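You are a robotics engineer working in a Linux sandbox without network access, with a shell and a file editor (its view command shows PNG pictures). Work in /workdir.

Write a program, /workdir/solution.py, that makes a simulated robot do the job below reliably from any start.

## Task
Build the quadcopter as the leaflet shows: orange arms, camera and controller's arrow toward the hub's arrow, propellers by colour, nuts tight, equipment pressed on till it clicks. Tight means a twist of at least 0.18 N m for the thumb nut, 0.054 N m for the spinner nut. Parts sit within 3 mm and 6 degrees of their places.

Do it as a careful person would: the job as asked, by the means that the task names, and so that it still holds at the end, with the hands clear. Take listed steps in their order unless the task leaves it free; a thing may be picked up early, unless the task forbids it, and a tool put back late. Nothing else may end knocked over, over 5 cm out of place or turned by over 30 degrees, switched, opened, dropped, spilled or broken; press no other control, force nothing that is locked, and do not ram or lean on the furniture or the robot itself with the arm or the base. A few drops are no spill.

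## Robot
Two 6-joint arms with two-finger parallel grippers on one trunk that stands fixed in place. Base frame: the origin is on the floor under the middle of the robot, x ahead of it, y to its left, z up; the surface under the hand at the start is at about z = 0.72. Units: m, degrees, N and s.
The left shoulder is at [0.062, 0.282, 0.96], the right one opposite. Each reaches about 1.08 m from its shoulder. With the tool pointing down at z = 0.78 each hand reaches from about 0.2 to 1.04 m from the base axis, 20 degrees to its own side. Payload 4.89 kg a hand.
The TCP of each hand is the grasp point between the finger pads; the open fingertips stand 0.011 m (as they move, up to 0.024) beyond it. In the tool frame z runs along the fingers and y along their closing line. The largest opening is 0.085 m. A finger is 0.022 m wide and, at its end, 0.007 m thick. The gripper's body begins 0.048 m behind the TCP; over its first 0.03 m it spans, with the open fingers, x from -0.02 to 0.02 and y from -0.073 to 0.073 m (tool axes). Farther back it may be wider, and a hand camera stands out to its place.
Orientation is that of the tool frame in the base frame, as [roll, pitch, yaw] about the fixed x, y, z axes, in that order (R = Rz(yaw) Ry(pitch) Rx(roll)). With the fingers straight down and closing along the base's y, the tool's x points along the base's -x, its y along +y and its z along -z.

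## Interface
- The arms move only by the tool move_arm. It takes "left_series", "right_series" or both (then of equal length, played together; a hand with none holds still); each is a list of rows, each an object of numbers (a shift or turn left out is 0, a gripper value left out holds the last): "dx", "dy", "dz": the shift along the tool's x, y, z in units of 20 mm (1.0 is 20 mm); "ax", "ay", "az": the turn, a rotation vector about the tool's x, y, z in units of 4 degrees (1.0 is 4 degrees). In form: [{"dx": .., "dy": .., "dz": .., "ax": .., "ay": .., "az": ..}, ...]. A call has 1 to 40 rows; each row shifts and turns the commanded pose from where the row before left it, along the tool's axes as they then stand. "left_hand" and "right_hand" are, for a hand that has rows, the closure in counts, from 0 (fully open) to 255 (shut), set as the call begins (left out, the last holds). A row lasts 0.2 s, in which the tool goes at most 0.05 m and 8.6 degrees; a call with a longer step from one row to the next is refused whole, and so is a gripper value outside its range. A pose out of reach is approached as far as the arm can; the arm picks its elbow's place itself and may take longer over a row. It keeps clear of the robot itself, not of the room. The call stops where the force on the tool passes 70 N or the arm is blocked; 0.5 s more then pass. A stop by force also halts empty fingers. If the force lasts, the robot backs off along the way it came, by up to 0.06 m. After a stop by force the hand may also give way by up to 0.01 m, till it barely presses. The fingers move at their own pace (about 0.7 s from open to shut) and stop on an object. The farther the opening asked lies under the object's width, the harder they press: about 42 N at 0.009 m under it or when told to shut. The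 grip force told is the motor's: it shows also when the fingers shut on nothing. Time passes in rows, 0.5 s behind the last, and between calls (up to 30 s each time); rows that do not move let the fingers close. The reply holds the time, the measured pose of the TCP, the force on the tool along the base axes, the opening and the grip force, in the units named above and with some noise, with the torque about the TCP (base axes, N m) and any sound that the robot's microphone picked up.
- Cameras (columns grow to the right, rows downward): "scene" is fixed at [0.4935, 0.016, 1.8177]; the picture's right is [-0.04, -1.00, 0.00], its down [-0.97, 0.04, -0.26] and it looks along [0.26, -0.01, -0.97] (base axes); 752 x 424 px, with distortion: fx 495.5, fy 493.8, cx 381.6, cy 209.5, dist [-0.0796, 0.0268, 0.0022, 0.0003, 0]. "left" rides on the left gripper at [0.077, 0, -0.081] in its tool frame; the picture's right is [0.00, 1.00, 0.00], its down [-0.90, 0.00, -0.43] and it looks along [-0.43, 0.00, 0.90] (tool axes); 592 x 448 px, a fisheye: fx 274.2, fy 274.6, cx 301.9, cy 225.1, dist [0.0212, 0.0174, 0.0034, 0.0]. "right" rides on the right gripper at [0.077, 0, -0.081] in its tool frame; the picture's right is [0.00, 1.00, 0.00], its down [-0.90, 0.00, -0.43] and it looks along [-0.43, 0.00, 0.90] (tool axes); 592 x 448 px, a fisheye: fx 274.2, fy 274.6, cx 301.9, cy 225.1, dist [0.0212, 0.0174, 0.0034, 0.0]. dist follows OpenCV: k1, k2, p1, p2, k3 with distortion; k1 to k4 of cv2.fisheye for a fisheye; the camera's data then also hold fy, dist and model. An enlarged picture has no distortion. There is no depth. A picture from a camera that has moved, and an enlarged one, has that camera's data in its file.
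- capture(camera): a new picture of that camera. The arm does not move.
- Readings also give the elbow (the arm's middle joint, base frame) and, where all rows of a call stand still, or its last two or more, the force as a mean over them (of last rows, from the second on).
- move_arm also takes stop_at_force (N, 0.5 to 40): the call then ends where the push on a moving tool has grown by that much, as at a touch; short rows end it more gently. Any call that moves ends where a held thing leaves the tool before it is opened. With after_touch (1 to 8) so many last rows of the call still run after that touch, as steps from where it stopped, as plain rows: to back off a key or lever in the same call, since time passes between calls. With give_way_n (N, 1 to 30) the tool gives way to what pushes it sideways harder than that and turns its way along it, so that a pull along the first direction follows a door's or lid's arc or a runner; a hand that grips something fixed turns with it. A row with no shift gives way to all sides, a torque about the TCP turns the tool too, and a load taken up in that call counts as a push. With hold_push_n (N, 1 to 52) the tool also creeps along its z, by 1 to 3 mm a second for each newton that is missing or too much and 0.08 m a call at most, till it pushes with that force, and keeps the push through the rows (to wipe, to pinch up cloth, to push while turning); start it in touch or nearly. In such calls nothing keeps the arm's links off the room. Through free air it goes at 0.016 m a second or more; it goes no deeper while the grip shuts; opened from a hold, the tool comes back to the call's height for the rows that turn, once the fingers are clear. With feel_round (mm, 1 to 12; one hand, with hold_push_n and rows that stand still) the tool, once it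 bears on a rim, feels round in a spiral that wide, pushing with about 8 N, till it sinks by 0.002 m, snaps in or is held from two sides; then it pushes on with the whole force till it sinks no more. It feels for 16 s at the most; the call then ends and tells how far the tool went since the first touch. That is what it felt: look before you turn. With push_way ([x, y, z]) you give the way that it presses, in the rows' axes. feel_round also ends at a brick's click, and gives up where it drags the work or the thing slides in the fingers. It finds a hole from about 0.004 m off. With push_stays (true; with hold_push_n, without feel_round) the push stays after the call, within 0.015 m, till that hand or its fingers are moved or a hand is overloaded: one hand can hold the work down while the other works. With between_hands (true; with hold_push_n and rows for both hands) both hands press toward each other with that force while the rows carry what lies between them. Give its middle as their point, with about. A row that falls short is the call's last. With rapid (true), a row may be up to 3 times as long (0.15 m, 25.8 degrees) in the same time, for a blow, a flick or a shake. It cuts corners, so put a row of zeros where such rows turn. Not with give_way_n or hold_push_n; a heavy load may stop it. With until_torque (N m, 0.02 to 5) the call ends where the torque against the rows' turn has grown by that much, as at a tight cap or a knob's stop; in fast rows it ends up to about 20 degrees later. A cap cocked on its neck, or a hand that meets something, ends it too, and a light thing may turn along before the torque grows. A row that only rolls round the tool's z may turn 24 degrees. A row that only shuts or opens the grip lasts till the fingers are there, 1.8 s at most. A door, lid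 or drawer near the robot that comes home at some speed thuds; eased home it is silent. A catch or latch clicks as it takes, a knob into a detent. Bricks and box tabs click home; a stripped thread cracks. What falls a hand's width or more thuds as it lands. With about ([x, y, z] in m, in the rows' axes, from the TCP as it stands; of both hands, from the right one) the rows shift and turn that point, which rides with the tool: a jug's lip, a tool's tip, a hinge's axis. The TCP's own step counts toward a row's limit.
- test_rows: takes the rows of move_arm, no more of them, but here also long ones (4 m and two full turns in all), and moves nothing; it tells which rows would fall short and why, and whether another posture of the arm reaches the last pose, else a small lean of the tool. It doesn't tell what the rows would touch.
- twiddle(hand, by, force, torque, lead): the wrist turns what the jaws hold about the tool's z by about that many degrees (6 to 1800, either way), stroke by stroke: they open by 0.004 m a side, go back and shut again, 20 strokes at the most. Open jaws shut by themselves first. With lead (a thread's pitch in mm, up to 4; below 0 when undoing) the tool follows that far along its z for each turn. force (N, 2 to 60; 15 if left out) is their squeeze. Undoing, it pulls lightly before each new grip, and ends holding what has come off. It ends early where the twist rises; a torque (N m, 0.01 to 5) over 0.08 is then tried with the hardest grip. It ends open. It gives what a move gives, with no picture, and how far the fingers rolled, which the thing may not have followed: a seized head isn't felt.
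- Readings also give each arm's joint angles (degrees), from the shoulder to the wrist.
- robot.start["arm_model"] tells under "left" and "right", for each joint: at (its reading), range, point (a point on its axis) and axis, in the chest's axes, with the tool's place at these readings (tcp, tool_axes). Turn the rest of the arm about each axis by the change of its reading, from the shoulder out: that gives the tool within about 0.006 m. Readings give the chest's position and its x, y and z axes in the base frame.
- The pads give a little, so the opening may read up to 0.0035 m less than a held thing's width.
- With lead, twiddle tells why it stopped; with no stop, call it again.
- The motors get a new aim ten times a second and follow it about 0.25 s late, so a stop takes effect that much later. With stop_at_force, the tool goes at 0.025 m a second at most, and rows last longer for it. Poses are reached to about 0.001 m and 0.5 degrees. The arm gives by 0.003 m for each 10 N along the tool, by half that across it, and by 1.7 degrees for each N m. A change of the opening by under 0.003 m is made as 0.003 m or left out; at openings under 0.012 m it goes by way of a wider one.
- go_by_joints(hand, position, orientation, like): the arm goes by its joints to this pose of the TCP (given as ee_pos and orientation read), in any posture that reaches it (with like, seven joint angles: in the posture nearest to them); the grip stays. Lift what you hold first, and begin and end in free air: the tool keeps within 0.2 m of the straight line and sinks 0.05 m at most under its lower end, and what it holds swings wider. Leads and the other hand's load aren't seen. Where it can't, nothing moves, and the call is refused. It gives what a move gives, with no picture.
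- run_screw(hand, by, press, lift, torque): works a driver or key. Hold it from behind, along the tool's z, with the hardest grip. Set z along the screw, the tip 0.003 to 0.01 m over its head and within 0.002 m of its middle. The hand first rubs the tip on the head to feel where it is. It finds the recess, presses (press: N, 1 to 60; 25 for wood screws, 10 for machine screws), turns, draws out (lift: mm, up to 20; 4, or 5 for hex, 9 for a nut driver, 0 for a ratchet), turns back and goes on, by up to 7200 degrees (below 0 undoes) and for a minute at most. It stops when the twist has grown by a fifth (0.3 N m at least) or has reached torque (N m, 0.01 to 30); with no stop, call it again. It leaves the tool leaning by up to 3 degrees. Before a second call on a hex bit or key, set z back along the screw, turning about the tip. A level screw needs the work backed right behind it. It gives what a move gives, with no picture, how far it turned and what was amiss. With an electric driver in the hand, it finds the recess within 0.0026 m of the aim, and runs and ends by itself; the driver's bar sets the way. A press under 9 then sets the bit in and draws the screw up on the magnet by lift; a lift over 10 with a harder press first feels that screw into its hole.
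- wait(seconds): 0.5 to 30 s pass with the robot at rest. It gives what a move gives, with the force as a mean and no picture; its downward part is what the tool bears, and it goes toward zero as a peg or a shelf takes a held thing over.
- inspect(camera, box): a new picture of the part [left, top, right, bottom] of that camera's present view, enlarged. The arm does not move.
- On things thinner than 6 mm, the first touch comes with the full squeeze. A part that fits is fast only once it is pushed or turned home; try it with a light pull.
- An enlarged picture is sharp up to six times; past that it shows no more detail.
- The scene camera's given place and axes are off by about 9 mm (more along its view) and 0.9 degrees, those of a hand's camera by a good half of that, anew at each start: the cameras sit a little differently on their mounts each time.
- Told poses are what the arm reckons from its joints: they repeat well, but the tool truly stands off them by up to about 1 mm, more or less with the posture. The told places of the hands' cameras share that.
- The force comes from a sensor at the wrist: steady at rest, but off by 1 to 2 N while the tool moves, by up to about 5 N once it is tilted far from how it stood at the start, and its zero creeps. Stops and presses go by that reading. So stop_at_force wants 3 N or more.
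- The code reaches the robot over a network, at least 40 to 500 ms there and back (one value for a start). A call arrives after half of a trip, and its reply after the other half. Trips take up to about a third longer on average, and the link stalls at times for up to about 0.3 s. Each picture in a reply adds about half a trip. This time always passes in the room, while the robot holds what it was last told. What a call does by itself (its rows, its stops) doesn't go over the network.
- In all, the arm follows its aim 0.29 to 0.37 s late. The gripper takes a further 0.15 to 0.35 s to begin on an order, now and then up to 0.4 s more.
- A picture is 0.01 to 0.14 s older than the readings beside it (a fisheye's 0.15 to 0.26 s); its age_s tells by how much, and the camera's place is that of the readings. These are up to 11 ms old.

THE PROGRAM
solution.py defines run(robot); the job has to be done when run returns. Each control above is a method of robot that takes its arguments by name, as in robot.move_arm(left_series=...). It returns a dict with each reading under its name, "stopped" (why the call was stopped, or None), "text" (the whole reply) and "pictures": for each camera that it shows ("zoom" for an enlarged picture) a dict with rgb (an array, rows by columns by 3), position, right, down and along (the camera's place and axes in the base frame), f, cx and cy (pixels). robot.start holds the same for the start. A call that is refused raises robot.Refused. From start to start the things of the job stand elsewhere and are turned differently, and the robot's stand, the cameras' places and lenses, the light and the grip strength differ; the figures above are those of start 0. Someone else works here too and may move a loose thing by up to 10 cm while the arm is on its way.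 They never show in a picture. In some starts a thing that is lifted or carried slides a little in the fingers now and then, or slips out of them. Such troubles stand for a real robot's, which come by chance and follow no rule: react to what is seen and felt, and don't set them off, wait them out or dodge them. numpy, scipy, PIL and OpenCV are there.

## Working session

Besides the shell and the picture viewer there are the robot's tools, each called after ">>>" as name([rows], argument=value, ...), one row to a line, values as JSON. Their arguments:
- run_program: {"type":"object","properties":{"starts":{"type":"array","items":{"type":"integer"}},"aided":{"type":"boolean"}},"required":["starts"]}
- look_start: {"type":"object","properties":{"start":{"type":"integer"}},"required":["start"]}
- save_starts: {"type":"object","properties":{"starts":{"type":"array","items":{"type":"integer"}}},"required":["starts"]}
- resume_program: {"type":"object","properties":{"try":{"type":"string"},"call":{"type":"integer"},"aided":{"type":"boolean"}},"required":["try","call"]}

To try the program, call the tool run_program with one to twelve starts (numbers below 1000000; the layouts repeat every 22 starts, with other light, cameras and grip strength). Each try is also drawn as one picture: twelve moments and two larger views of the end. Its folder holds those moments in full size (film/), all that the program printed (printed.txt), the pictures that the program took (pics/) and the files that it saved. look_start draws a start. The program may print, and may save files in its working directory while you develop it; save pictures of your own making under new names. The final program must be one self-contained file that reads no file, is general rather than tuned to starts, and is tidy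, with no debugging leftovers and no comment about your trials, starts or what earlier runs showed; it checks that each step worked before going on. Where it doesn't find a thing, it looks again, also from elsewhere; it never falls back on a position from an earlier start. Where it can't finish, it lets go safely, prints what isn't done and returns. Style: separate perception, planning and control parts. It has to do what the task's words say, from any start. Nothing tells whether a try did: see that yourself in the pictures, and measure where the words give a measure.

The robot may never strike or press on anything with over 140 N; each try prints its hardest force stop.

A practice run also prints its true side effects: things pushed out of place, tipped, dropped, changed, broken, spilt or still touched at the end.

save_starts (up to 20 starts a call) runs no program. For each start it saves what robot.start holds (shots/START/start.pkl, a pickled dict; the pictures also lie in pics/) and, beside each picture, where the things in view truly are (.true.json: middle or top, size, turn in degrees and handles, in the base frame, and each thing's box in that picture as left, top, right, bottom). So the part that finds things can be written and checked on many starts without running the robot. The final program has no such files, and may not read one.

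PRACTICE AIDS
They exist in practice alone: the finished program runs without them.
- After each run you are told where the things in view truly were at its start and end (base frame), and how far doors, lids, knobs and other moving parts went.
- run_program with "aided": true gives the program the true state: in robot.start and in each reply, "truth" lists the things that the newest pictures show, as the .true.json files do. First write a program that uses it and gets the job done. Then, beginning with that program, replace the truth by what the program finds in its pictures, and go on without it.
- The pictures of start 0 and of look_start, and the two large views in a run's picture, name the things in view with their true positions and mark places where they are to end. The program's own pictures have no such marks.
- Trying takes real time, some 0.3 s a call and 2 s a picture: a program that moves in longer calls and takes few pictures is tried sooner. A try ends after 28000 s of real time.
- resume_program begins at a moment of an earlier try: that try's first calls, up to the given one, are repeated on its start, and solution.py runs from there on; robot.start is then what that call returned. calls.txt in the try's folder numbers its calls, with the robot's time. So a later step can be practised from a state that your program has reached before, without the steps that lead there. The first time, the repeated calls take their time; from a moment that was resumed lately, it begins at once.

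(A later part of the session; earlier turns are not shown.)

```bash
cd /workdir; cat src/bb_kinds.py
```

```text
# ======================================================================================
# The job: kinds of parts, how each is taken, and the leaflet's steps
# ======================================================================================

TABLE = 0.72
ROUND = range(0, 360, 15)


@dataclasses.dataclass
class Pinch:
    """A line on a part that the pads close on.  The frame's z runs along it and its y across the jaws.

    aside: how far from the pads' middles it may lie.
    """
    frame: np.ndarray
    half: float
    width: float
    seat_depths: tuple = ()
    rank: float = 2.0
    aside: float = 6 * MM


def pinches(width, low, high, bearings=(0, 180), x=0.0, tips=(), rank=0.0, aside=6.0):
    """Pinches on an upright line; the hand's camera lies toward the bearing.

    tips: the heights of the fingertips at which the part can be put on, best first.  rank: a cost for taking it there.
    """
    middle = (low + high) / 2
    return [Pinch(shift(x * MM, 0, middle * MM) @ turn(Z, b), (high - low) / 2 * MM, width * MM,
                  tuple((middle - tip) * MM for tip in tips), rank, aside * MM) for b in bearings]


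def end_pinches(height, half):
    """Pinches from a part's underside to its top."""
    return [Pinch(shift(0, 0, height / 2 * MM) @ turn(Y, b) @ turn(X, 90), half * MM, height * MM) for b in (0, 180)]


@dataclasses.dataclass
class Thread:
    """travel: from the first touch to the seat.  torque: what it is tightened with."""
    pitch: float
    travel: float
    torque: float


@dataclasses.dataclass(eq=False)
class Kind:
    """A kind of part.

    fold: how many turns about z look alike (0: round).  hover: the gap over the seat for aiming.
    focus: the radius of what is looked at for that.  lean: how far the hand may lean as it puts the part on.
    propped: poses on the wooden rests.
    """
    name: str
    shape: Shape
    fold: int
    pinches: list
    hover: float
    focus: float = 30 * MM
    lean: float = 0.0
    snaps: bool = False
    thread: Thread = None
    propped: tuple = ()

    def rests(self):
        """The ways it can lie on the table, each centred on the origin; the most upright comes first."""
        planes = ConvexHull(self.shape.points - self.shape.centroid).equations
        downs, heights = planes[:, :3], -planes[:, 3]
        cosines = downs @ downs.T
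        margins = ((heights - cosines * heights[:, None] + 1e-6) / np.sqrt(np.maximum(1 - cosines ** 2, 1e-12))).min(1)
        stable = margins > (MM if self.fold else 0)
        stable &= (heights < 1.8 * heights.min() + 2 * MM) | (downs[:, 2] < -0.97) | (margins > 0.6 * heights)
        kept = []
        for down in downs[stable][np.argsort(heights[stable])]:
            down = down if self.fold else np.array([length(down[:2]), 0, down[2]])
            twins = [carry(turn(Z, 360 * k / max(self.fold, 1)), down) for k in range(max(self.fold, 1))]
            if all(angle_between(twin, other) > 15 for twin in twins for other in kept):
                kept.append(down)
        return [self.laid(swing(down, -Z)) for down in sorted(kept, key=lambda down: down[2])]

    @property
    def tipping(self):
        """Poses on an end's lower edge, from which it tips into the upright one."""
        return [self.laid(turn(Y, tilt)) for tilt in (-58, 58)]

    def laid(self, R):
        return shift(*-carry(R, self.shape.middle)[:2], -carry(R, self.shape.points)[:, 2].min()) @ R

    @property
    def touch(self):
        """How far over its seat it comes to rest before it is pressed or turned home."""
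        return self.thread.travel if self.thread else 0.8 * MM if self.snaps else 0.0

    def twins(self):
        return [turn(Z, a) for a in (np.arange(self.fold) * 360 / self.fold if self.fold else ROUND)]


def arm_kind(name, colour):
    beam = [pinch for rank, x in enumerate((62, 68, 52))
            for pinch in pinches(18, 19, 29, (180,), x, (14, 18, 22), rank) + pinches(18, 19, 29, (0,), x, rank=rank)]
    return Kind(name, arm_shape(colour), 1, beam + pinches(25.8, 33, 47, ROUND, 97, rank=3), 13 * MM, 50 * MM,
                lean=30, propped=(shift(-50.5 * MM, 0, 0),))


def deck_kind():
    holds = pinches(5.8, 6, 14, ROUND[::2], -98, rank=5, aside=0)
    for x, inward, rank in ((-64, 0, 0), (64, 180, 0), (-76, 0, 1), (78, 180, 1)):
        holds += pinches(48, 0, 4.1, (inward,), x, (-1, 0.4, 1.4), rank, aside=10.5)
        holds += pinches(48, 0, 4.1, (inward + 180,), x, rank=rank, aside=10.5)
    on_holder = (shift(7 * MM, 0, 12 * MM),) + tuple(shift(7 * MM, 0, 11 * MM) @ turn(Y, a) for a in (-6, 6))
    return Kind('top deck', deck_shape(), 1, holds, 22 * MM, 80 * MM, lean=40, propped=on_holder)


def propeller_kind(colour, twist):
    return Kind(f'{colour} propeller', propeller_shape(colour, twist), 2, pinches(14.8, 0, 10.9, tips=(1.5,)), 24 * MM)


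HUB = Kind('hub', hub_shape(), 1, pinches(5.8, 31, 45, ROUND, tips=(30, 34)), 10 * MM, 65 * MM, lean=30)
ORANGE_ARM, BLACK_ARM, DECK = arm_kind('orange arm', 'orange'), arm_kind('black arm', 'dark'), deck_kind()
THUMB_NUT = Kind('thumb nut', thumb_nut_shape(), 0, pinches(25.5, 0, 12, ROUND, tips=(5,)) + end_pinches(12.8, 10),
                 16 * MM, thread=Thread(1.0 * MM, 5.7 * MM, 0.25))
CAMERA = Kind('camera', camera_shape(), 1, pinches(22, 0, 20, tips=(6,)) + pinches(28.8, 7, 18, (90, 270), 5.4)
              + end_pinches(21.8, 8), 7 * MM, snaps=True)
BATTERY = Kind('battery', battery_shape(), 2, pinches(30, 0, 20, tips=(6,)) + pinches(56, 0, 20, (90, 270))
               + end_pinches(21.8, 13), 7 * MM, 40 * MM, snaps=True)
CONTROLLER = Kind('controller', controller_shape(), 1, pinches(28, 0, 13, tips=(4.5,)) + pinches(28, 0, 13, (90, 270))
                  + end_pinches(14.8, 12), 7 * MM, snaps=True)
CANOPY = Kind('canopy', canopy_shape(), 2, pinches(43.8, 0, 20, tips=(5,)), 20 * MM, 55 * MM, snaps=True)
MAST = Kind('mast', mast_shape(), 0, pinches(31, 39.8, 48.7, ROUND, tips=(38,)) + pinches(20.6, 0, 13.7, ROUND, rank=2)
            + end_pinches(51.9, 9), 15 * MM, snaps=True)
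GREEN_PROPELLER, WHITE_PROPELLER = propeller_kind('green', -0.3), propeller_kind('white', 0.3)
SPINNER = Kind('spinner nut', spinner_shape(), 0, pinches(18, 0, 11, ROUND, tips=(2,)) + end_pinches(21.8, 3),
               12 * MM, thread=Thread(0.8 * MM, 4.85 * MM, 0.11))


@dataclasses.dataclass(eq=False)
class Step:
    """One part's place in the frame of the part that carries it; number is the leaflet's."""
    number: int
    kind: Kind
    carrier: 'Step' = None
    seat: np.ndarray = dataclasses.field(default_factory=pose)

    @property
    def on_hub(self):
        return self.carrier.on_hub @ self.seat if self.carrier else self.seat


def leaflet_steps():
    hub = Step(1, HUB)
    arms = [Step(2, ORANGE_ARM if abs(a) < 90 else BLACK_ARM, hub, turn(Z, a) @ shift(28 * MM, 0, 0))
            for a in (45, -135, -45, 135)]
    deck = Step(3, DECK, hub, shift(0, 0, 29 * MM))
    on_deck = [Step(number, kind, deck, shift(x * MM, 0, 4.1 * MM)) for number, kind, x in (
        (4, THUMB_NUT, 0), (5, CAMERA, 81), (5, BATTERY, -52.5), (5, CONTROLLER, 44), (6, CANOPY, 23), (7, MAST, -98))]
    propellers = [Step(8, kind, arm, shift(97 * MM, 0, 51.1 * MM) @ turn(Z, 90))
                  for arm, kind in zip(arms, 2 * [GREEN_PROPELLER] + 2 * [WHITE_PROPELLER])]
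    spinners = [Step(9, SPINNER, arm, shift(97 * MM, 0, 62 * MM)) for arm in arms]
    return [hub, *arms, deck, *on_deck, *propellers, *spinners]


STEPS = leaflet_steps()
```

```bash
cd /workdir; cat src/h_build.py
```

```text
# ======================================================================================
# Control: looking, and moving parts about
# ======================================================================================

SURVEY = ((0.50, 0.33, 0), (0.74, 0.36, 0), (0.82, 0.36, 22), (0.76, 0.10, 8), (0.52, 0.08, 0))


class Handler:
    """Works with one hand at a time, while the other waits at its home."""

    def __init__(self, robot):
        self.hands, self.refused = {side: Hand(robot, side) for side in SIDES}, robot.Refused
        self.linkages = {side: hand.linkage for side, hand in self.hands.items()}
        self.bench, self.site, self.lost, self.surveys, self.bad_grips = Bench(), None, True, 0, []
        for hand, other in itertools.permutations(self.hands.values()):
            hand.linkage.keep_off = np.vstack([other.linkage.solve(other.home)[2][0], other.home[:3, 3]])

    def terrain(self, *without):
        return Terrain(self.bench, self.bench.bodies(*without))

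    def travel(self, hand, goal, opening=None):
        """Takes a hand, with what it holds, round all obstacles to a pose."""
        terrain, wide = self.terrain(hand.hold and hand.hold.thing), max(hand.opening, opening or 0)
        load = carry(hand.hold.pose, load_points(hand.hold.thing.kind)) if hand.hold else np.zeros((0, 3))
        for stops in ([hand.pose, goal], [hand.pose, shift(0.1, -0.3 * hand.home[1, 3], -0.05) @ hand.home, goal]):
            paths = [plan_path(hand.linkage, terrain, A, B, wide, load) for A, B in zip(stops, stops[1:])]
            if all(path is not None for path in paths):
                return hand.follow(np.concatenate(paths), opening)
        raise Setback(f'there is no free way for the {hand.side} hand')

    def park(self, hand):
        if hand.is_at(hand.home):
            return
        if hand.pose[2, 3] > 0.95 and self.bench.leaflet is None:
            hand.move(hand.home, opening=WIDEST)
        else:
            self.travel(hand, hand.home, WIDEST)

    def other(self, hand):
        return next(other for other in self.hands.values() if other is not hand)

    def engage(self, side):
        """The hand that is to work, once the other is out of its way."""
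        self.park(self.other(self.hands[side]))
        return self.hands[side]

    def survey(self):
        """Looks the whole table over with both hands' cameras, from other places each time."""
        offset = np.array([-0.02, 0.04, -0.02]) * (self.surveys % 3)
        self.surveys += 1
        views = {side: [] for side in SIDES}
        for side, sign in zip(SIDES, (1, -1)):
            hand = self.engage(side)
            self.park(hand)
            for x, y, lean in SURVEY:
                hand.move(shift(([x, y, 1.0] + offset) * [1, sign, 1]) @ turn(Y, -lean) @ DOWN, opening=WIDEST)
                views[side].append(hand.look_round())
            hand.move(hand.home)
        if not self.bench.take_stock(sum(views.values(), [])):
            raise Setback('the leaflet or the build is not to be seen', lost=True)
        fresh = [side for side in SIDES if self.hands[side].mount is CAMERA_MOUNT]
        for side in fresh:
            self.calibrate(self.engage(side))
            for view in views[side]:
                view.camera = view.tool @ self.hands[side].mount
        if fresh:
            self.bench.take_stock(sum(views.values(), []))
        self.lost = False

    def calibrate(self, hand):
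        """Finds where a hand's camera truly sits, by looking at the hub from several sides."""
        hub = next((thing for thing in self.bench.loose if thing.kind is HUB), None)
        if hub is None:
            raise Setback('the hub is not to be seen', lost=True)
        views = []
        for tool in varied_views(hand.linkage, self.terrain(), hub.middle, 0.21, hand.joints, 5, turning=0.8)[0]:
            self.travel(hand, tool, WIDEST)
            views.append(hand.look_at(hub.middle, 75 * MM))
        mount, T, fit = fit_mount(views, HUB.shape, hub.pose) if len(views) > 2 else (None, None, 0)
        if fit < 0.45:
            raise Setback(f'the {hand.side} camera does not show the hub as it should', lost=True)
        hand.mount, hub.pose = mount, T

    def look_closely(self, point, radius, count=2):
        """Enlarged pictures of a place from different sides, by the hand that gets there best."""
        terrain = self.terrain()
        above = np.r_[point[:2], TABLE + terrain.near[cell_of(point)] + 2 * MM]
        plans = {side: varied_views(hand.linkage, terrain, above, 0.15 + radius / 2, hand.joints, count, turning=0)
                 for side, hand in self.hands.items()}
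        hand, views = self.engage(min(plans, key=lambda side: plans[side][1])), []
        for tool in plans[hand.side][0]:
            self.travel(hand, tool, WIDEST)
            views.append(hand.look_at(point, radius))
        return views

    def examine(self, thing):
        views = self.look_closely(thing.middle, thing.kind.shape.radius + 15 * MM, 3 if thing.astray else 2)
        if views:
            self.bench.study(views, thing)

    def plan(self, thing, goals, costs, seating=False, askew=False):
        """A transfer of a part to one of the goals, unlike those that have failed; or None."""
        if not thing.step and is_roofed(thing, [part.body for part in self.bench.built]):
            return None
        terrain = self.terrain(thing)
        options = (transfer for transfer in transfers(thing, goals, costs, self.linkages, terrain, seating, askew)
                   if not any(is_near(transfer.tool_for(thing.pose), tool, 6 * MM, 20) for tool in self.bad_grips))
        homes = {side: hand.home for side, hand in self.hands.items()}
        return first_workable(thing, options, self.linkages, terrain, homes)

    def plan_grip(self, thing):
        """A way to take hold of a part of the build where it sits; or None."""
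        return self.plan(thing, thing.pose[None], np.zeros(1), seating=True)

    @staticmethod
    def gaps(thing, others):
        """How far some parts are from a part, seen from above."""
        distances = distance_to(footprint(*thing.body))
        return np.array([distances[cell_of(carry(other.pose, other.kind.shape.wire))].min() for other in others])

    def neighbours(self, thing, reach):
        """The other loose parts within a reach of a part, the nearest first."""
        others = [other for other in self.bench.loose if other is not thing]
        gaps = self.gaps(thing, others)
        return [others[k] for k in np.argsort(gaps) if gaps[k] < reach]

    def size_up(self, thing):
        """Makes sure how a part and those close to it lie."""
        for other in self.neighbours(thing, 30 * MM) + [thing]:
            if not other.examined:
                self.examine(other)
        if not thing.examined:
            raise Setback(f'the {thing.kind.name} is not where it was seen', lost=True)

    def reach_for(self, thing, transfer):
        """Brings a hand's open fingers round a part.  Gives the hand, and the pose that it was to reach."""
        hand, kind = self.engage(transfer.side), thing.kind
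        self.travel(hand, backed(transfer.tool_for(thing.pose), LOOK_BACK), transfer.opening)
        view = hand.look_at(thing.middle, kind.shape.radius + 8 * MM)
        slack = (2 * MM, 2 * MM, 0.05 * MM, 0.05, 0.05, 2)
        T, fit = track([view], kind.shape, thing.pose, slack, self.bench.bodies(thing), 4 * MM, 3)
        if fit < SEEN:
            raise Setback(f'the {kind.name} is not where it was seen')
        thing.pose, tool = T, transfer.tool_for(T)
        hand.move(backed(tool, 35 * MM), step=GENTLE)
        if hand.feel(tool, step=5 * MM, force=6) > 2.5 * MM:
            self.bad_grips.append(tool)
            hand.back_off()
            raise Setback(f'the fingers met something on their way to the {kind.name}')
        return hand, tool

    def take(self, thing, transfer):
        """Picks a part up.  Gives the hand that holds it."""
        thing.examined = False
        hand, tool = self.reach_for(thing, transfer)
        missed = (inverse(tool) @ hand.pose)[:3, 3] * [1, 0, 1]
        hand.set_fingers(0)
        hold = Hold(thing, shift(-missed) @ inverse(transfer.grip), max(transfer.width, hand.opening))
        widest = transfer.opening if transfer.skew else transfer.width + 2 * MM
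        gripped = transfer.width - 4.5 * MM < hand.opening < widest
        if not (gripped and self.sight_grip(hand, hold, abs(transfer.skew) * MM)):
            self.bad_grips.append(tool)
            hand.set_fingers(transfer.opening)
            hand.back_off()
            raise Setback(f'the fingers did not close on the {thing.kind.name} as they should')
        hand.hold = hold
        hand.move(shift(0, 0, LIFT) @ hand.pose, step=10 * MM)
        return hand

    def sight_grip(self, hand, hold, reach):
        """Corrects the pose of a part in the fingers before it is lifted.  Tells whether it is seen there.

        reach: how far the closing jaws may have pushed it along themselves.
        """
        shape, T, others = hold.thing.kind.shape, hand.pose @ hold.pose, self.bench.bodies(hold.thing)
        view = hand.look_at(carry(T, shape.middle), shape.radius + 8 * MM + reach / 2)
        pushed = [shift(by * np.cross(hand.pose[:3, 1], Z)) @ T for by in np.arange(-reach, reach + MM, MM)]
        T = hunt([view], shape, T, np.array(pushed), others, MM)[0]
        T, fit = track([view], shape, T, (2 * MM, 2 * MM, 0.3 * MM, 0.7, 0.7, 2), others, 2.5 * MM, 4)
        hold.pose = inverse(hand.pose) @ T
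        return fit > SEEN

    def sight_held(self, hand, view):
        """Corrects the pose of a carried part by a picture.  Tells whether it still sits well in the fingers."""
        hold, down = hand.hold, -hand.pose[2, :3]
        pads = hand.pose @ shift(0, 0, tip_reach(hold.width) - 5 * MM) @ turn(Y, bearing([down[2], down[0]]))
        found, fit = track_held(view, hold.thing.kind.shape, hand.pose @ hold.pose, pads, self.bench.bodies(hold.thing))
        if fit > SEEN:
            hold.pose = inverse(hand.pose) @ found
        return fit > 2 * SEEN

    def set_down(self, hand, goal, height=LIFT):
        """Carries a held part to a height over its goal on the table, and feels its way down."""
        hold, shape = hand.hold, hand.hold.thing.kind.shape
        self.travel(hand, shift(0, 0, height) @ goal @ inverse(hold.pose))
        self.sight_held(hand, hand.look_at(carry(goal, shape.middle) + height * Z, shape.radius + 8 * MM))
        tool = goal @ inverse(hold.pose)
        hand.move(shift(0, 0, height - 5 * MM) @ tool)
        if hand.feel(shift(0, 0, 10 * MM) @ tool, step=5 * MM, force=6) > 3 * MM or hand.lower(tool) > 9 * MM:
            self.bench.leftovers[footprint(shape, goal)] = LIFT
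            raise Setback(f'something lies where the {hold.thing.kind.name} was to be put', lost=True)
        hold.thing.pose, hold.thing.astray = goal, False
        hand.release()
        hand.back_off()

    def resting_goals(self, thing, rests, facing=None):
        occupied = self.bench.leftovers + heights_of(self.bench.bodies(thing) + [(whole_shape(), self.site)]) > 0
        return resting_goals(thing, rests, occupied, self.bench.table, self.site[:3, 3], facing)

    def relocate(self, thing, rests, facing, askew=False):
        """Moves a part to a free spot, where it is to lie in one of some ways.  Tells whether that can be done."""
        goals, costs = self.resting_goals(thing, rests, facing)
        transfer = len(goals) and self.plan(thing, goals, costs, askew=askew)
        if transfer:
            self.set_down(self.take(thing, transfer), transfer.goal)
        return bool(transfer)

    def slide_build(self, stray):
        """Draws the build away from a part that has fallen too near to it.  Tells whether that can be done."""
        built, terrain = self.bench.built, self.terrain(*self.bench.built)
        handles = [thing for thing in built if thing.kind in (ORANGE_ARM, BLACK_ARM)] or built
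        grips = [(handle, transfer) for handle in handles if (transfer := self.plan_grip(handle))]
        shifts = slides(built, stray, self.terrain(stray, *built), self.bench.table)
        for by, (handle, transfer) in itertools.product(shifts[:20], grips):
            tools = np.array([shift(share * by) @ transfer.tool_for(handle.pose) for share in np.linspace(0, 1, 15)])
            spare = terrain.postures(self.linkages[transfer.side], np.vstack([tools, backed(tools, LOOK_BACK)]))[1]
            if spare.min() > 1 and terrain.room(tools, transfer.opening).min() > 0:
                break
        else:
            return False
        stray.examined, self.lost = False, True
        hand = self.reach_for(handle, transfer)[0]
        hand.set_fingers(0)
        start = hand.pose
        hand.feel(shift(by) @ start, step=5 * MM, force=12)
        moved = shift((hand.pose - start)[:3, 3] * [1, 1, 0])
        self.bench.correct(built, moved)
        hand.set_fingers(transfer.opening)
        hand.back_off()
        self.site, self.lost = moved @ self.site, False
        return True

    def stage(self, thing, facing=None, make_room=True):
        """Moves a part to where it is easier to take: upright if that can be, else more so, else as it lies.

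        A part that lies on its back and has no side to stand on is tipped over; it then has to be sought anew.
        """
        self.size_up(thing)
        rests = thing.kind.rests
        better = [rest for rest in rests[1:] if tilt_of(rest) < tilt_of(thing.pose) - 15]
        same = min(rests, key=lambda rest: abs(tilt_of(rest) - tilt_of(thing.pose)))
        if self.relocate(thing, rests[:1], facing) or self.relocate(thing, better, facing):
            return
        if tilt_of(thing.pose) > 165 and not thing.astray and self.relocate(thing, thing.kind.tipping, facing):
            thing.astray = True
            return
        if self.relocate(thing, [same], facing, askew=True):
            return
        if self.bench.built and self.gaps(thing, self.bench.built).min() < 50 * MM and self.slide_build(thing):
            return
        near = self.neighbours(thing, 60 * MM)
        if not (make_room and near):
            raise Setback(f'there is no way to take the {thing.kind.name}', lost=True)
        self.stage(near[0], make_room=False)

    def put_away(self, hand):
        """Sets a held part down on a free spot, turning it as little as can be; with none, where it was taken."""
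        thing, T = hand.hold.thing, hand.pose @ hand.hold.pose
        rests = [rest @ twin for rest in thing.kind.rests for twin in thing.kind.twins()]
        rest = min(rests, key=lambda rest: angle_between(rest[2, :3], T[2, :3]))
        goals, costs = self.resting_goals(thing, [rest])
        goals, costs = np.vstack([goals, [thing.pose]]), np.r_[costs, 90]
        tools, terrain = goals @ inverse(hand.hold.pose), self.terrain(thing)
        joints, spare = terrain.postures(hand.linkage, tools)
        costs = costs + strain(joints, spare) + abs(joints - hand.joints).max(1) / 60 + lean_cost(tools)
        best = (costs + 100 * (spare < 3)).argmin()
        self.set_down(hand, goals[best], max(HIGH - tools[best, 2, 3], LIFT))


# ======================================================================================
# Control: the building steps
# ======================================================================================

PIN_PLAY = 2.5


class Builder(Handler):
    """Does the leaflet's steps.  hub_lag: how far the thumb nut has dragged the hub round between the arms."""

    def __init__(self, robot):
        super().__init__(robot)
        self.hub_lag = 0.0

    def choose(self, kind):
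        """The loose part of a kind that is to go on next: one that lies astray, else the nearest."""
        things = [thing for thing in self.bench.loose if thing.kind is kind]
        if not things:
            raise Setback(f'no {kind.name} is to be seen', lost=True)
        middle = np.zeros(3) if self.site is None else self.site[:3, 3]
        return min(things, key=lambda thing: (not thing.astray, length(thing.middle - middle)))

    def suits_both_hands(self, site):
        """Whether either hand could hold the deck at a site while the other turns the thumb nut."""
        bodies = [(step.kind.shape, site @ step.on_hub) for step in STEPS if step.number < 3]
        terrain = Terrain(self.bench, bodies + [(LEAFLET, self.bench.leaflet)])
        deck, on_nut = site @ shift(0, 0, 29 * MM), shift(site[:3, 3] + 68 * MM * Z) @ DOWN
        return all(plan_steadying(deck, on_nut, worker.linkage, helper.linkage, helper.home, terrain)
                   for worker, helper in itertools.permutations(self.hands.values()))

    def clear_site(self):
        """Chooses where to build, and takes away what lies there."""
        hub = self.choose(HUB)
        others = [thing for thing in self.bench.loose if thing is not hub]
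        if self.site is None:
            fixed = (self.bench.leftovers > 0) | footprint(LEAFLET, self.bench.leaflet)
            sites = rank_sites(fixed, others, self.bench.table, self.linkages)
            self.site = next(filter(self.suits_both_hands, sites[:12]), sites[0])
        distances = distance_to(footprint(whole_shape(), self.site))
        for _ in range(3 * len(others)):
            in_way = [thing for thing in self.bench.loose if thing is not hub
                      and distances[footprint(*thing.body)].min() < 22 * MM]
            if not in_way:
                break
            self.stage(in_way[0])

    def fetch(self, step):
        """Takes up a step's part so that it can be put on.  Gives the hand, and the seat in the carrier's frame."""
        thing, twins = self.choose(step.kind), step.seat @ np.array(step.kind.twins())
        for _ in range(5):
            self.size_up(thing)
            frame = self.bench.part(step.carrier).pose if step.carrier else self.site
            transfer = not thing.astray and self.plan(thing, frame @ twins, np.zeros(len(twins)), seating=True)
            if transfer:
                return self.take(thing, transfer), inverse(frame) @ transfer.goal
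            self.stage(thing, bearing((frame @ step.seat)[:3, 0]))
        raise Setback(f'there is no way to put the {step.kind.name} on', lost=True)

    def place_hub(self, step):
        self.clear_site()
        hand, _ = self.fetch(step)
        hub = hand.hold.thing
        self.set_down(hand, self.site)
        self.size_up(hub)
        if not is_near(hub.pose, self.site, 10 * MM, 8):
            raise Setback('the hub does not stand where it was put')
        self.bench.build_in(hub, step)

    def put_on(self, step):
        """Puts a step's part on its seat, makes it fast and lets go."""
        hand, seat = self.fetch(step)
        kind, thing = step.kind, hand.hold.thing
        self.seat(hand, step, seat)
        thing.gap = kind.thread.travel if kind.thread else 0.0
        thing.pose = shift(0, 0, thing.gap) @ self.bench.part(step.carrier).pose @ seat
        if kind.snaps:
            self.snap_on(hand)
            thing.examined = True
        elif not kind.thread:
            hand.release()
        self.bench.build_in(thing, step)
        hand.hold, self.lost = None, True
        if kind.thread:
            self.hub_lag = PIN_PLAY if kind is THUMB_NUT else 0.0
            self.run_down(hand, thing, 1)
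            self.tighten(hand, thing)
        self.leave(hand, thing)

    def leave(self, hand, thing):
        """Draws the hand off a part that it has put on, and looks whether that and the build are in place."""
        hand.back_off()
        hand.set_fingers(WIDEST)
        views = [hand.look_at(thing.middle, max(thing.kind.shape.radius, 35 * MM) + 15 * MM)]
        self.lost = not self.bench.sight_anchors(views, thing.step, [thing.body], 5 * MM)
        thing.examined |= not self.lost and self.bench.sits(views, thing)

    def confirm(self, thing):
        """Takes a second look at a part that was not seen to sit in its place."""
        views = self.look_closely(thing.middle, max(thing.kind.shape.radius, 35 * MM) + 20 * MM)
        if not self.bench.sight_anchors(views, thing.step, [thing.body], 8 * MM):
            raise Setback('the build is not where it was', lost=True)
        thing.examined = self.bench.sits(views, thing)
        if not thing.examined:
            self.bench.take_out(thing)
            raise Setback(f'the {thing.kind.name} does not sit in its place', lost=True)

    def aim(self, hand, step, seat, gap, reach):
        """Looks at the held part and its seat from a gap above it.  Gives the tool's pose with the part seated."""
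        hold, carrier = hand.hold, self.bench.part(step.carrier)
        focus = step.kind.shape.middle * Z
        centres = [carry(hand.pose @ hold.pose, focus), carry(carrier.pose @ seat, focus)]
        view = hand.look_at(centres, step.kind.focus + gap / 3)
        firm = self.sight_held(hand, view)
        if not self.bench.sight_anchors([view], step, [(step.kind.shape, hand.pose @ hold.pose)], reach):
            raise Setback('the build is not where it was', lost=True)
        if not firm:
            raise Setback(f'the {step.kind.name} sits badly in the fingers')
        return carrier.pose @ seat @ inverse(hold.pose)

    def seat(self, hand, step, seat):
        """Lowers the held part till it rests on its seat, its catches or its thread."""
        kind, carrier = step.kind, self.bench.part(step.carrier)
        self.travel(hand, shift(0, 0, kind.hover + LIFT) @ carrier.pose @ seat @ inverse(hand.hold.pose))
        tool = self.aim(hand, step, seat, kind.hover + LIFT, 10 * MM)
        for offset in (0 * X, X, -X, 0.8 * Y, -0.8 * Y):
            hand.feel(shift(0, 0, kind.hover + 4 * MM) @ tool, step=5 * MM, force=6)
            tool = self.aim(hand, step, seat, kind.hover, 2.5 * MM) @ shift(offset * MM)
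            hand.move(shift(0, 0, kind.hover) @ tool)
            if hand.lower(tool) - kind.touch < (1.6 * MM if kind.snaps else 2.5 * MM):
                return
            hand.move(shift(0, 0, kind.hover) @ hand.pose, step=5 * MM)
        raise Setback(f'the {kind.name} does not go onto its seat')

    def snap_on(self, hand):
        """Presses a part home: in the grip, else with the shut fingertips.  Without a click, a light pull tells."""
        hold, clicked = hand.hold, hand.press(26)
        start, opening = hand.pose, hold.width + RELEASE_OPENING
        hand.release()
        if clicked:
            return
        top = carry(hold.thing.pose, hold.thing.kind.shape.points)[:, 2].max()
        over = shift(0, 0, top + tip_reach(0) - start[2, 3]) @ start
        hand.move(shift(0, 0, 12 * MM) @ over, step=10 * MM)
        hand.set_fingers(0)
        hand.lower(over)
        clicked = hand.press(45)
        hand.move(shift(0, 0, 12 * MM) @ over, step=10 * MM)
        hand.set_fingers(opening)
        if clicked:
            return
        hand.move(start, step=5 * MM)
        hand.set_fingers(0)
        if hand.feel(shift(0, 0, 5 * MM) @ start, MM, 3.5) < MM:
            hand.hold = hold
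            raise Setback(f'the {hold.thing.kind.name} does not click home')
        hand.set_fingers(opening)

    @contextlib.contextmanager
    def deck_held(self, worker, nut):
        """Has the other hand hold the deck, so that the build does not turn along with the thumb nut.

        The nut drags the hub to the end of its play between the arms; the hand turns it back to the middle.
        """
        helper, deck = self.other(worker), self.bench.part(nut.step.carrier)
        plan = nut.kind is THUMB_NUT and len(self.bad_grips) < 4 and plan_steadying(
            deck.pose, worker.pose, worker.linkage, helper.linkage, helper.home, self.terrain(deck, nut))
        if not plan:
            yield
            return
        grip, on_nut = plan
        self.bad_grips.append(deck.pose @ grip)
        worker.move(worker.pose @ turn(Z, rotation_vector(inverse(worker.pose) @ on_nut)[2] / 2), on_nut)
        try:
            self.travel(helper, backed(deck.pose @ grip, LOOK_BACK), DECK_WIDTH + SPARE_OPENING)
            view = helper.look_at(carry(deck.pose @ grip, 40 * MM * Z), 55 * MM)
            if not self.bench.sight_anchors([view], nut.step, [nut.body, worker.body], 3 * MM):
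                raise Setback('the build is not where it was', lost=True)
            helper.move(backed(deck.pose @ grip, 30 * MM), step=GENTLE)
            if helper.feel(deck.pose @ grip, step=5 * MM, force=6) > 2.5 * MM:
                raise Setback('the fingers met something on their way to the deck', lost=True)
            helper.set_fingers(0)
            back, self.hub_lag = about(deck.pose[:3, 3], turn(Z, self.hub_lag)), 0.0
            helper.move(back @ helper.pose, step=2 * MM)
            self.bench.correct([deck], back)
            yield
        finally:
            helper.set_fingers(DECK_WIDTH + SPARE_OPENING)
            helper.back_off()
            self.park(helper)

    def run_down(self, hand, nut, turns):
        """Turns the nut between a hand's fingers on, till it is tight or has made so many turns."""
        thread, start, gap = nut.kind.thread, hand.pose, nut.gap
        turned, stiff = 0.0, 0
        while nut.gap and turned < turns and stiff < 3:
            turned += max(hand.twiddle(2, thread), 0.03)
            ended, left = hand.stopped, max(gap - turned * thread.pitch, 0.01 * MM)
            if hand.opening < 0.8 * nut.kind.pinches[0].width:
                self.bench.take_out(nut)
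                raise Setback(f'the {nut.kind.name} is no longer between the fingers', lost=True)
            nut.pose, nut.gap = shift(0, 0, left - nut.gap) @ nut.pose, left
            hand.move(shift(0, 0, left - gap) @ start)
            stiff += bool(ended)
            if ended and left < thread.travel / 4 and ('torque asked' in ended or stiff == 3):
                nut.gap, nut.examined = 0.0, True

    def tighten(self, hand, nut):
        """Tightens a nut that has caught its thread.  One that will not be tightened is undone again."""
        thread = nut.kind.thread
        with self.deck_held(hand, nut):
            self.run_down(hand, nut, nut.gap / thread.pitch + 3)
            if not nut.gap:
                return
            hold = Hold(nut, inverse(hand.pose) @ nut.pose, nut.kind.pinches[0].width)
            nut.gap = min(nut.gap + hand.twiddle(-5, thread) * thread.pitch, thread.travel)
            if hand.opening < hold.width + 2 * MM:
                self.bench.take_out(nut)
                hand.hold = hold
                hand.move(shift(0, 0, LIFT) @ hand.pose, step=5 * MM)
        raise Setback(f'the {nut.kind.name} did not run down its thread', lost=True)

    def return_to(self, nut):
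        """Finishes a nut that was left loose on its thread."""
        transfer, nut.examined = self.plan_grip(nut), False
        if not transfer:
            raise Setback(f'there is no way to take the {nut.kind.name}', lost=True)
        hand, self.lost = self.reach_for(nut, transfer)[0], True
        self.tighten(hand, nut)
        self.leave(hand, nut)

    def collect(self):
        """After a setback, takes the hands clear and leaves nothing in them."""
        for hand in self.hands.values():
            if self.lost or hand.hold:
                hand.retreat()
        for hand in self.hands.values():
            if hand.hold:
                self.put_away(self.engage(hand.side))

    def do(self, step):
        """Does one step of the leaflet and checks it."""
        self.collect()
        if self.lost:
            self.survey()
        if not self.bench.part(step):
            (self.put_on if step.carrier else self.place_hub)(step)
        thing = self.bench.part(step)
        if not thing.examined:
            self.confirm(thing)
        if thing.gap:
            self.return_to(thing)
        self.bad_grips = []

    def finish(self):
        self.collect()
        for hand in self.hands.values():
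            self.park(hand)

    def persist(self, task, name, tries):
        """Takes a task up again after each setback, refused call or unusable picture.  Tells whether it was done."""
        for _ in range(tries):
            try:
                task()
                return True
            except (Setback, self.refused, ValueError) as setback:
                self.lost |= getattr(setback, 'lost', True)
                print(f'{name}: {setback}.')
        return False


def run(robot):
    builder = Builder(robot)
    for step in STEPS:
        if not builder.persist(functools.partial(builder.do, step), f'Step {step.number}', 14):
            break
    builder.persist(builder.finish, 'Finishing', 4)
    undone = STEPS[sum(thing.examined and not thing.gap for thing in builder.bench.built):]
    if undone:
        print('Not done: ' + ', '.join(f'{step.kind.name} (step {step.number})' for step in undone) + '.')
```

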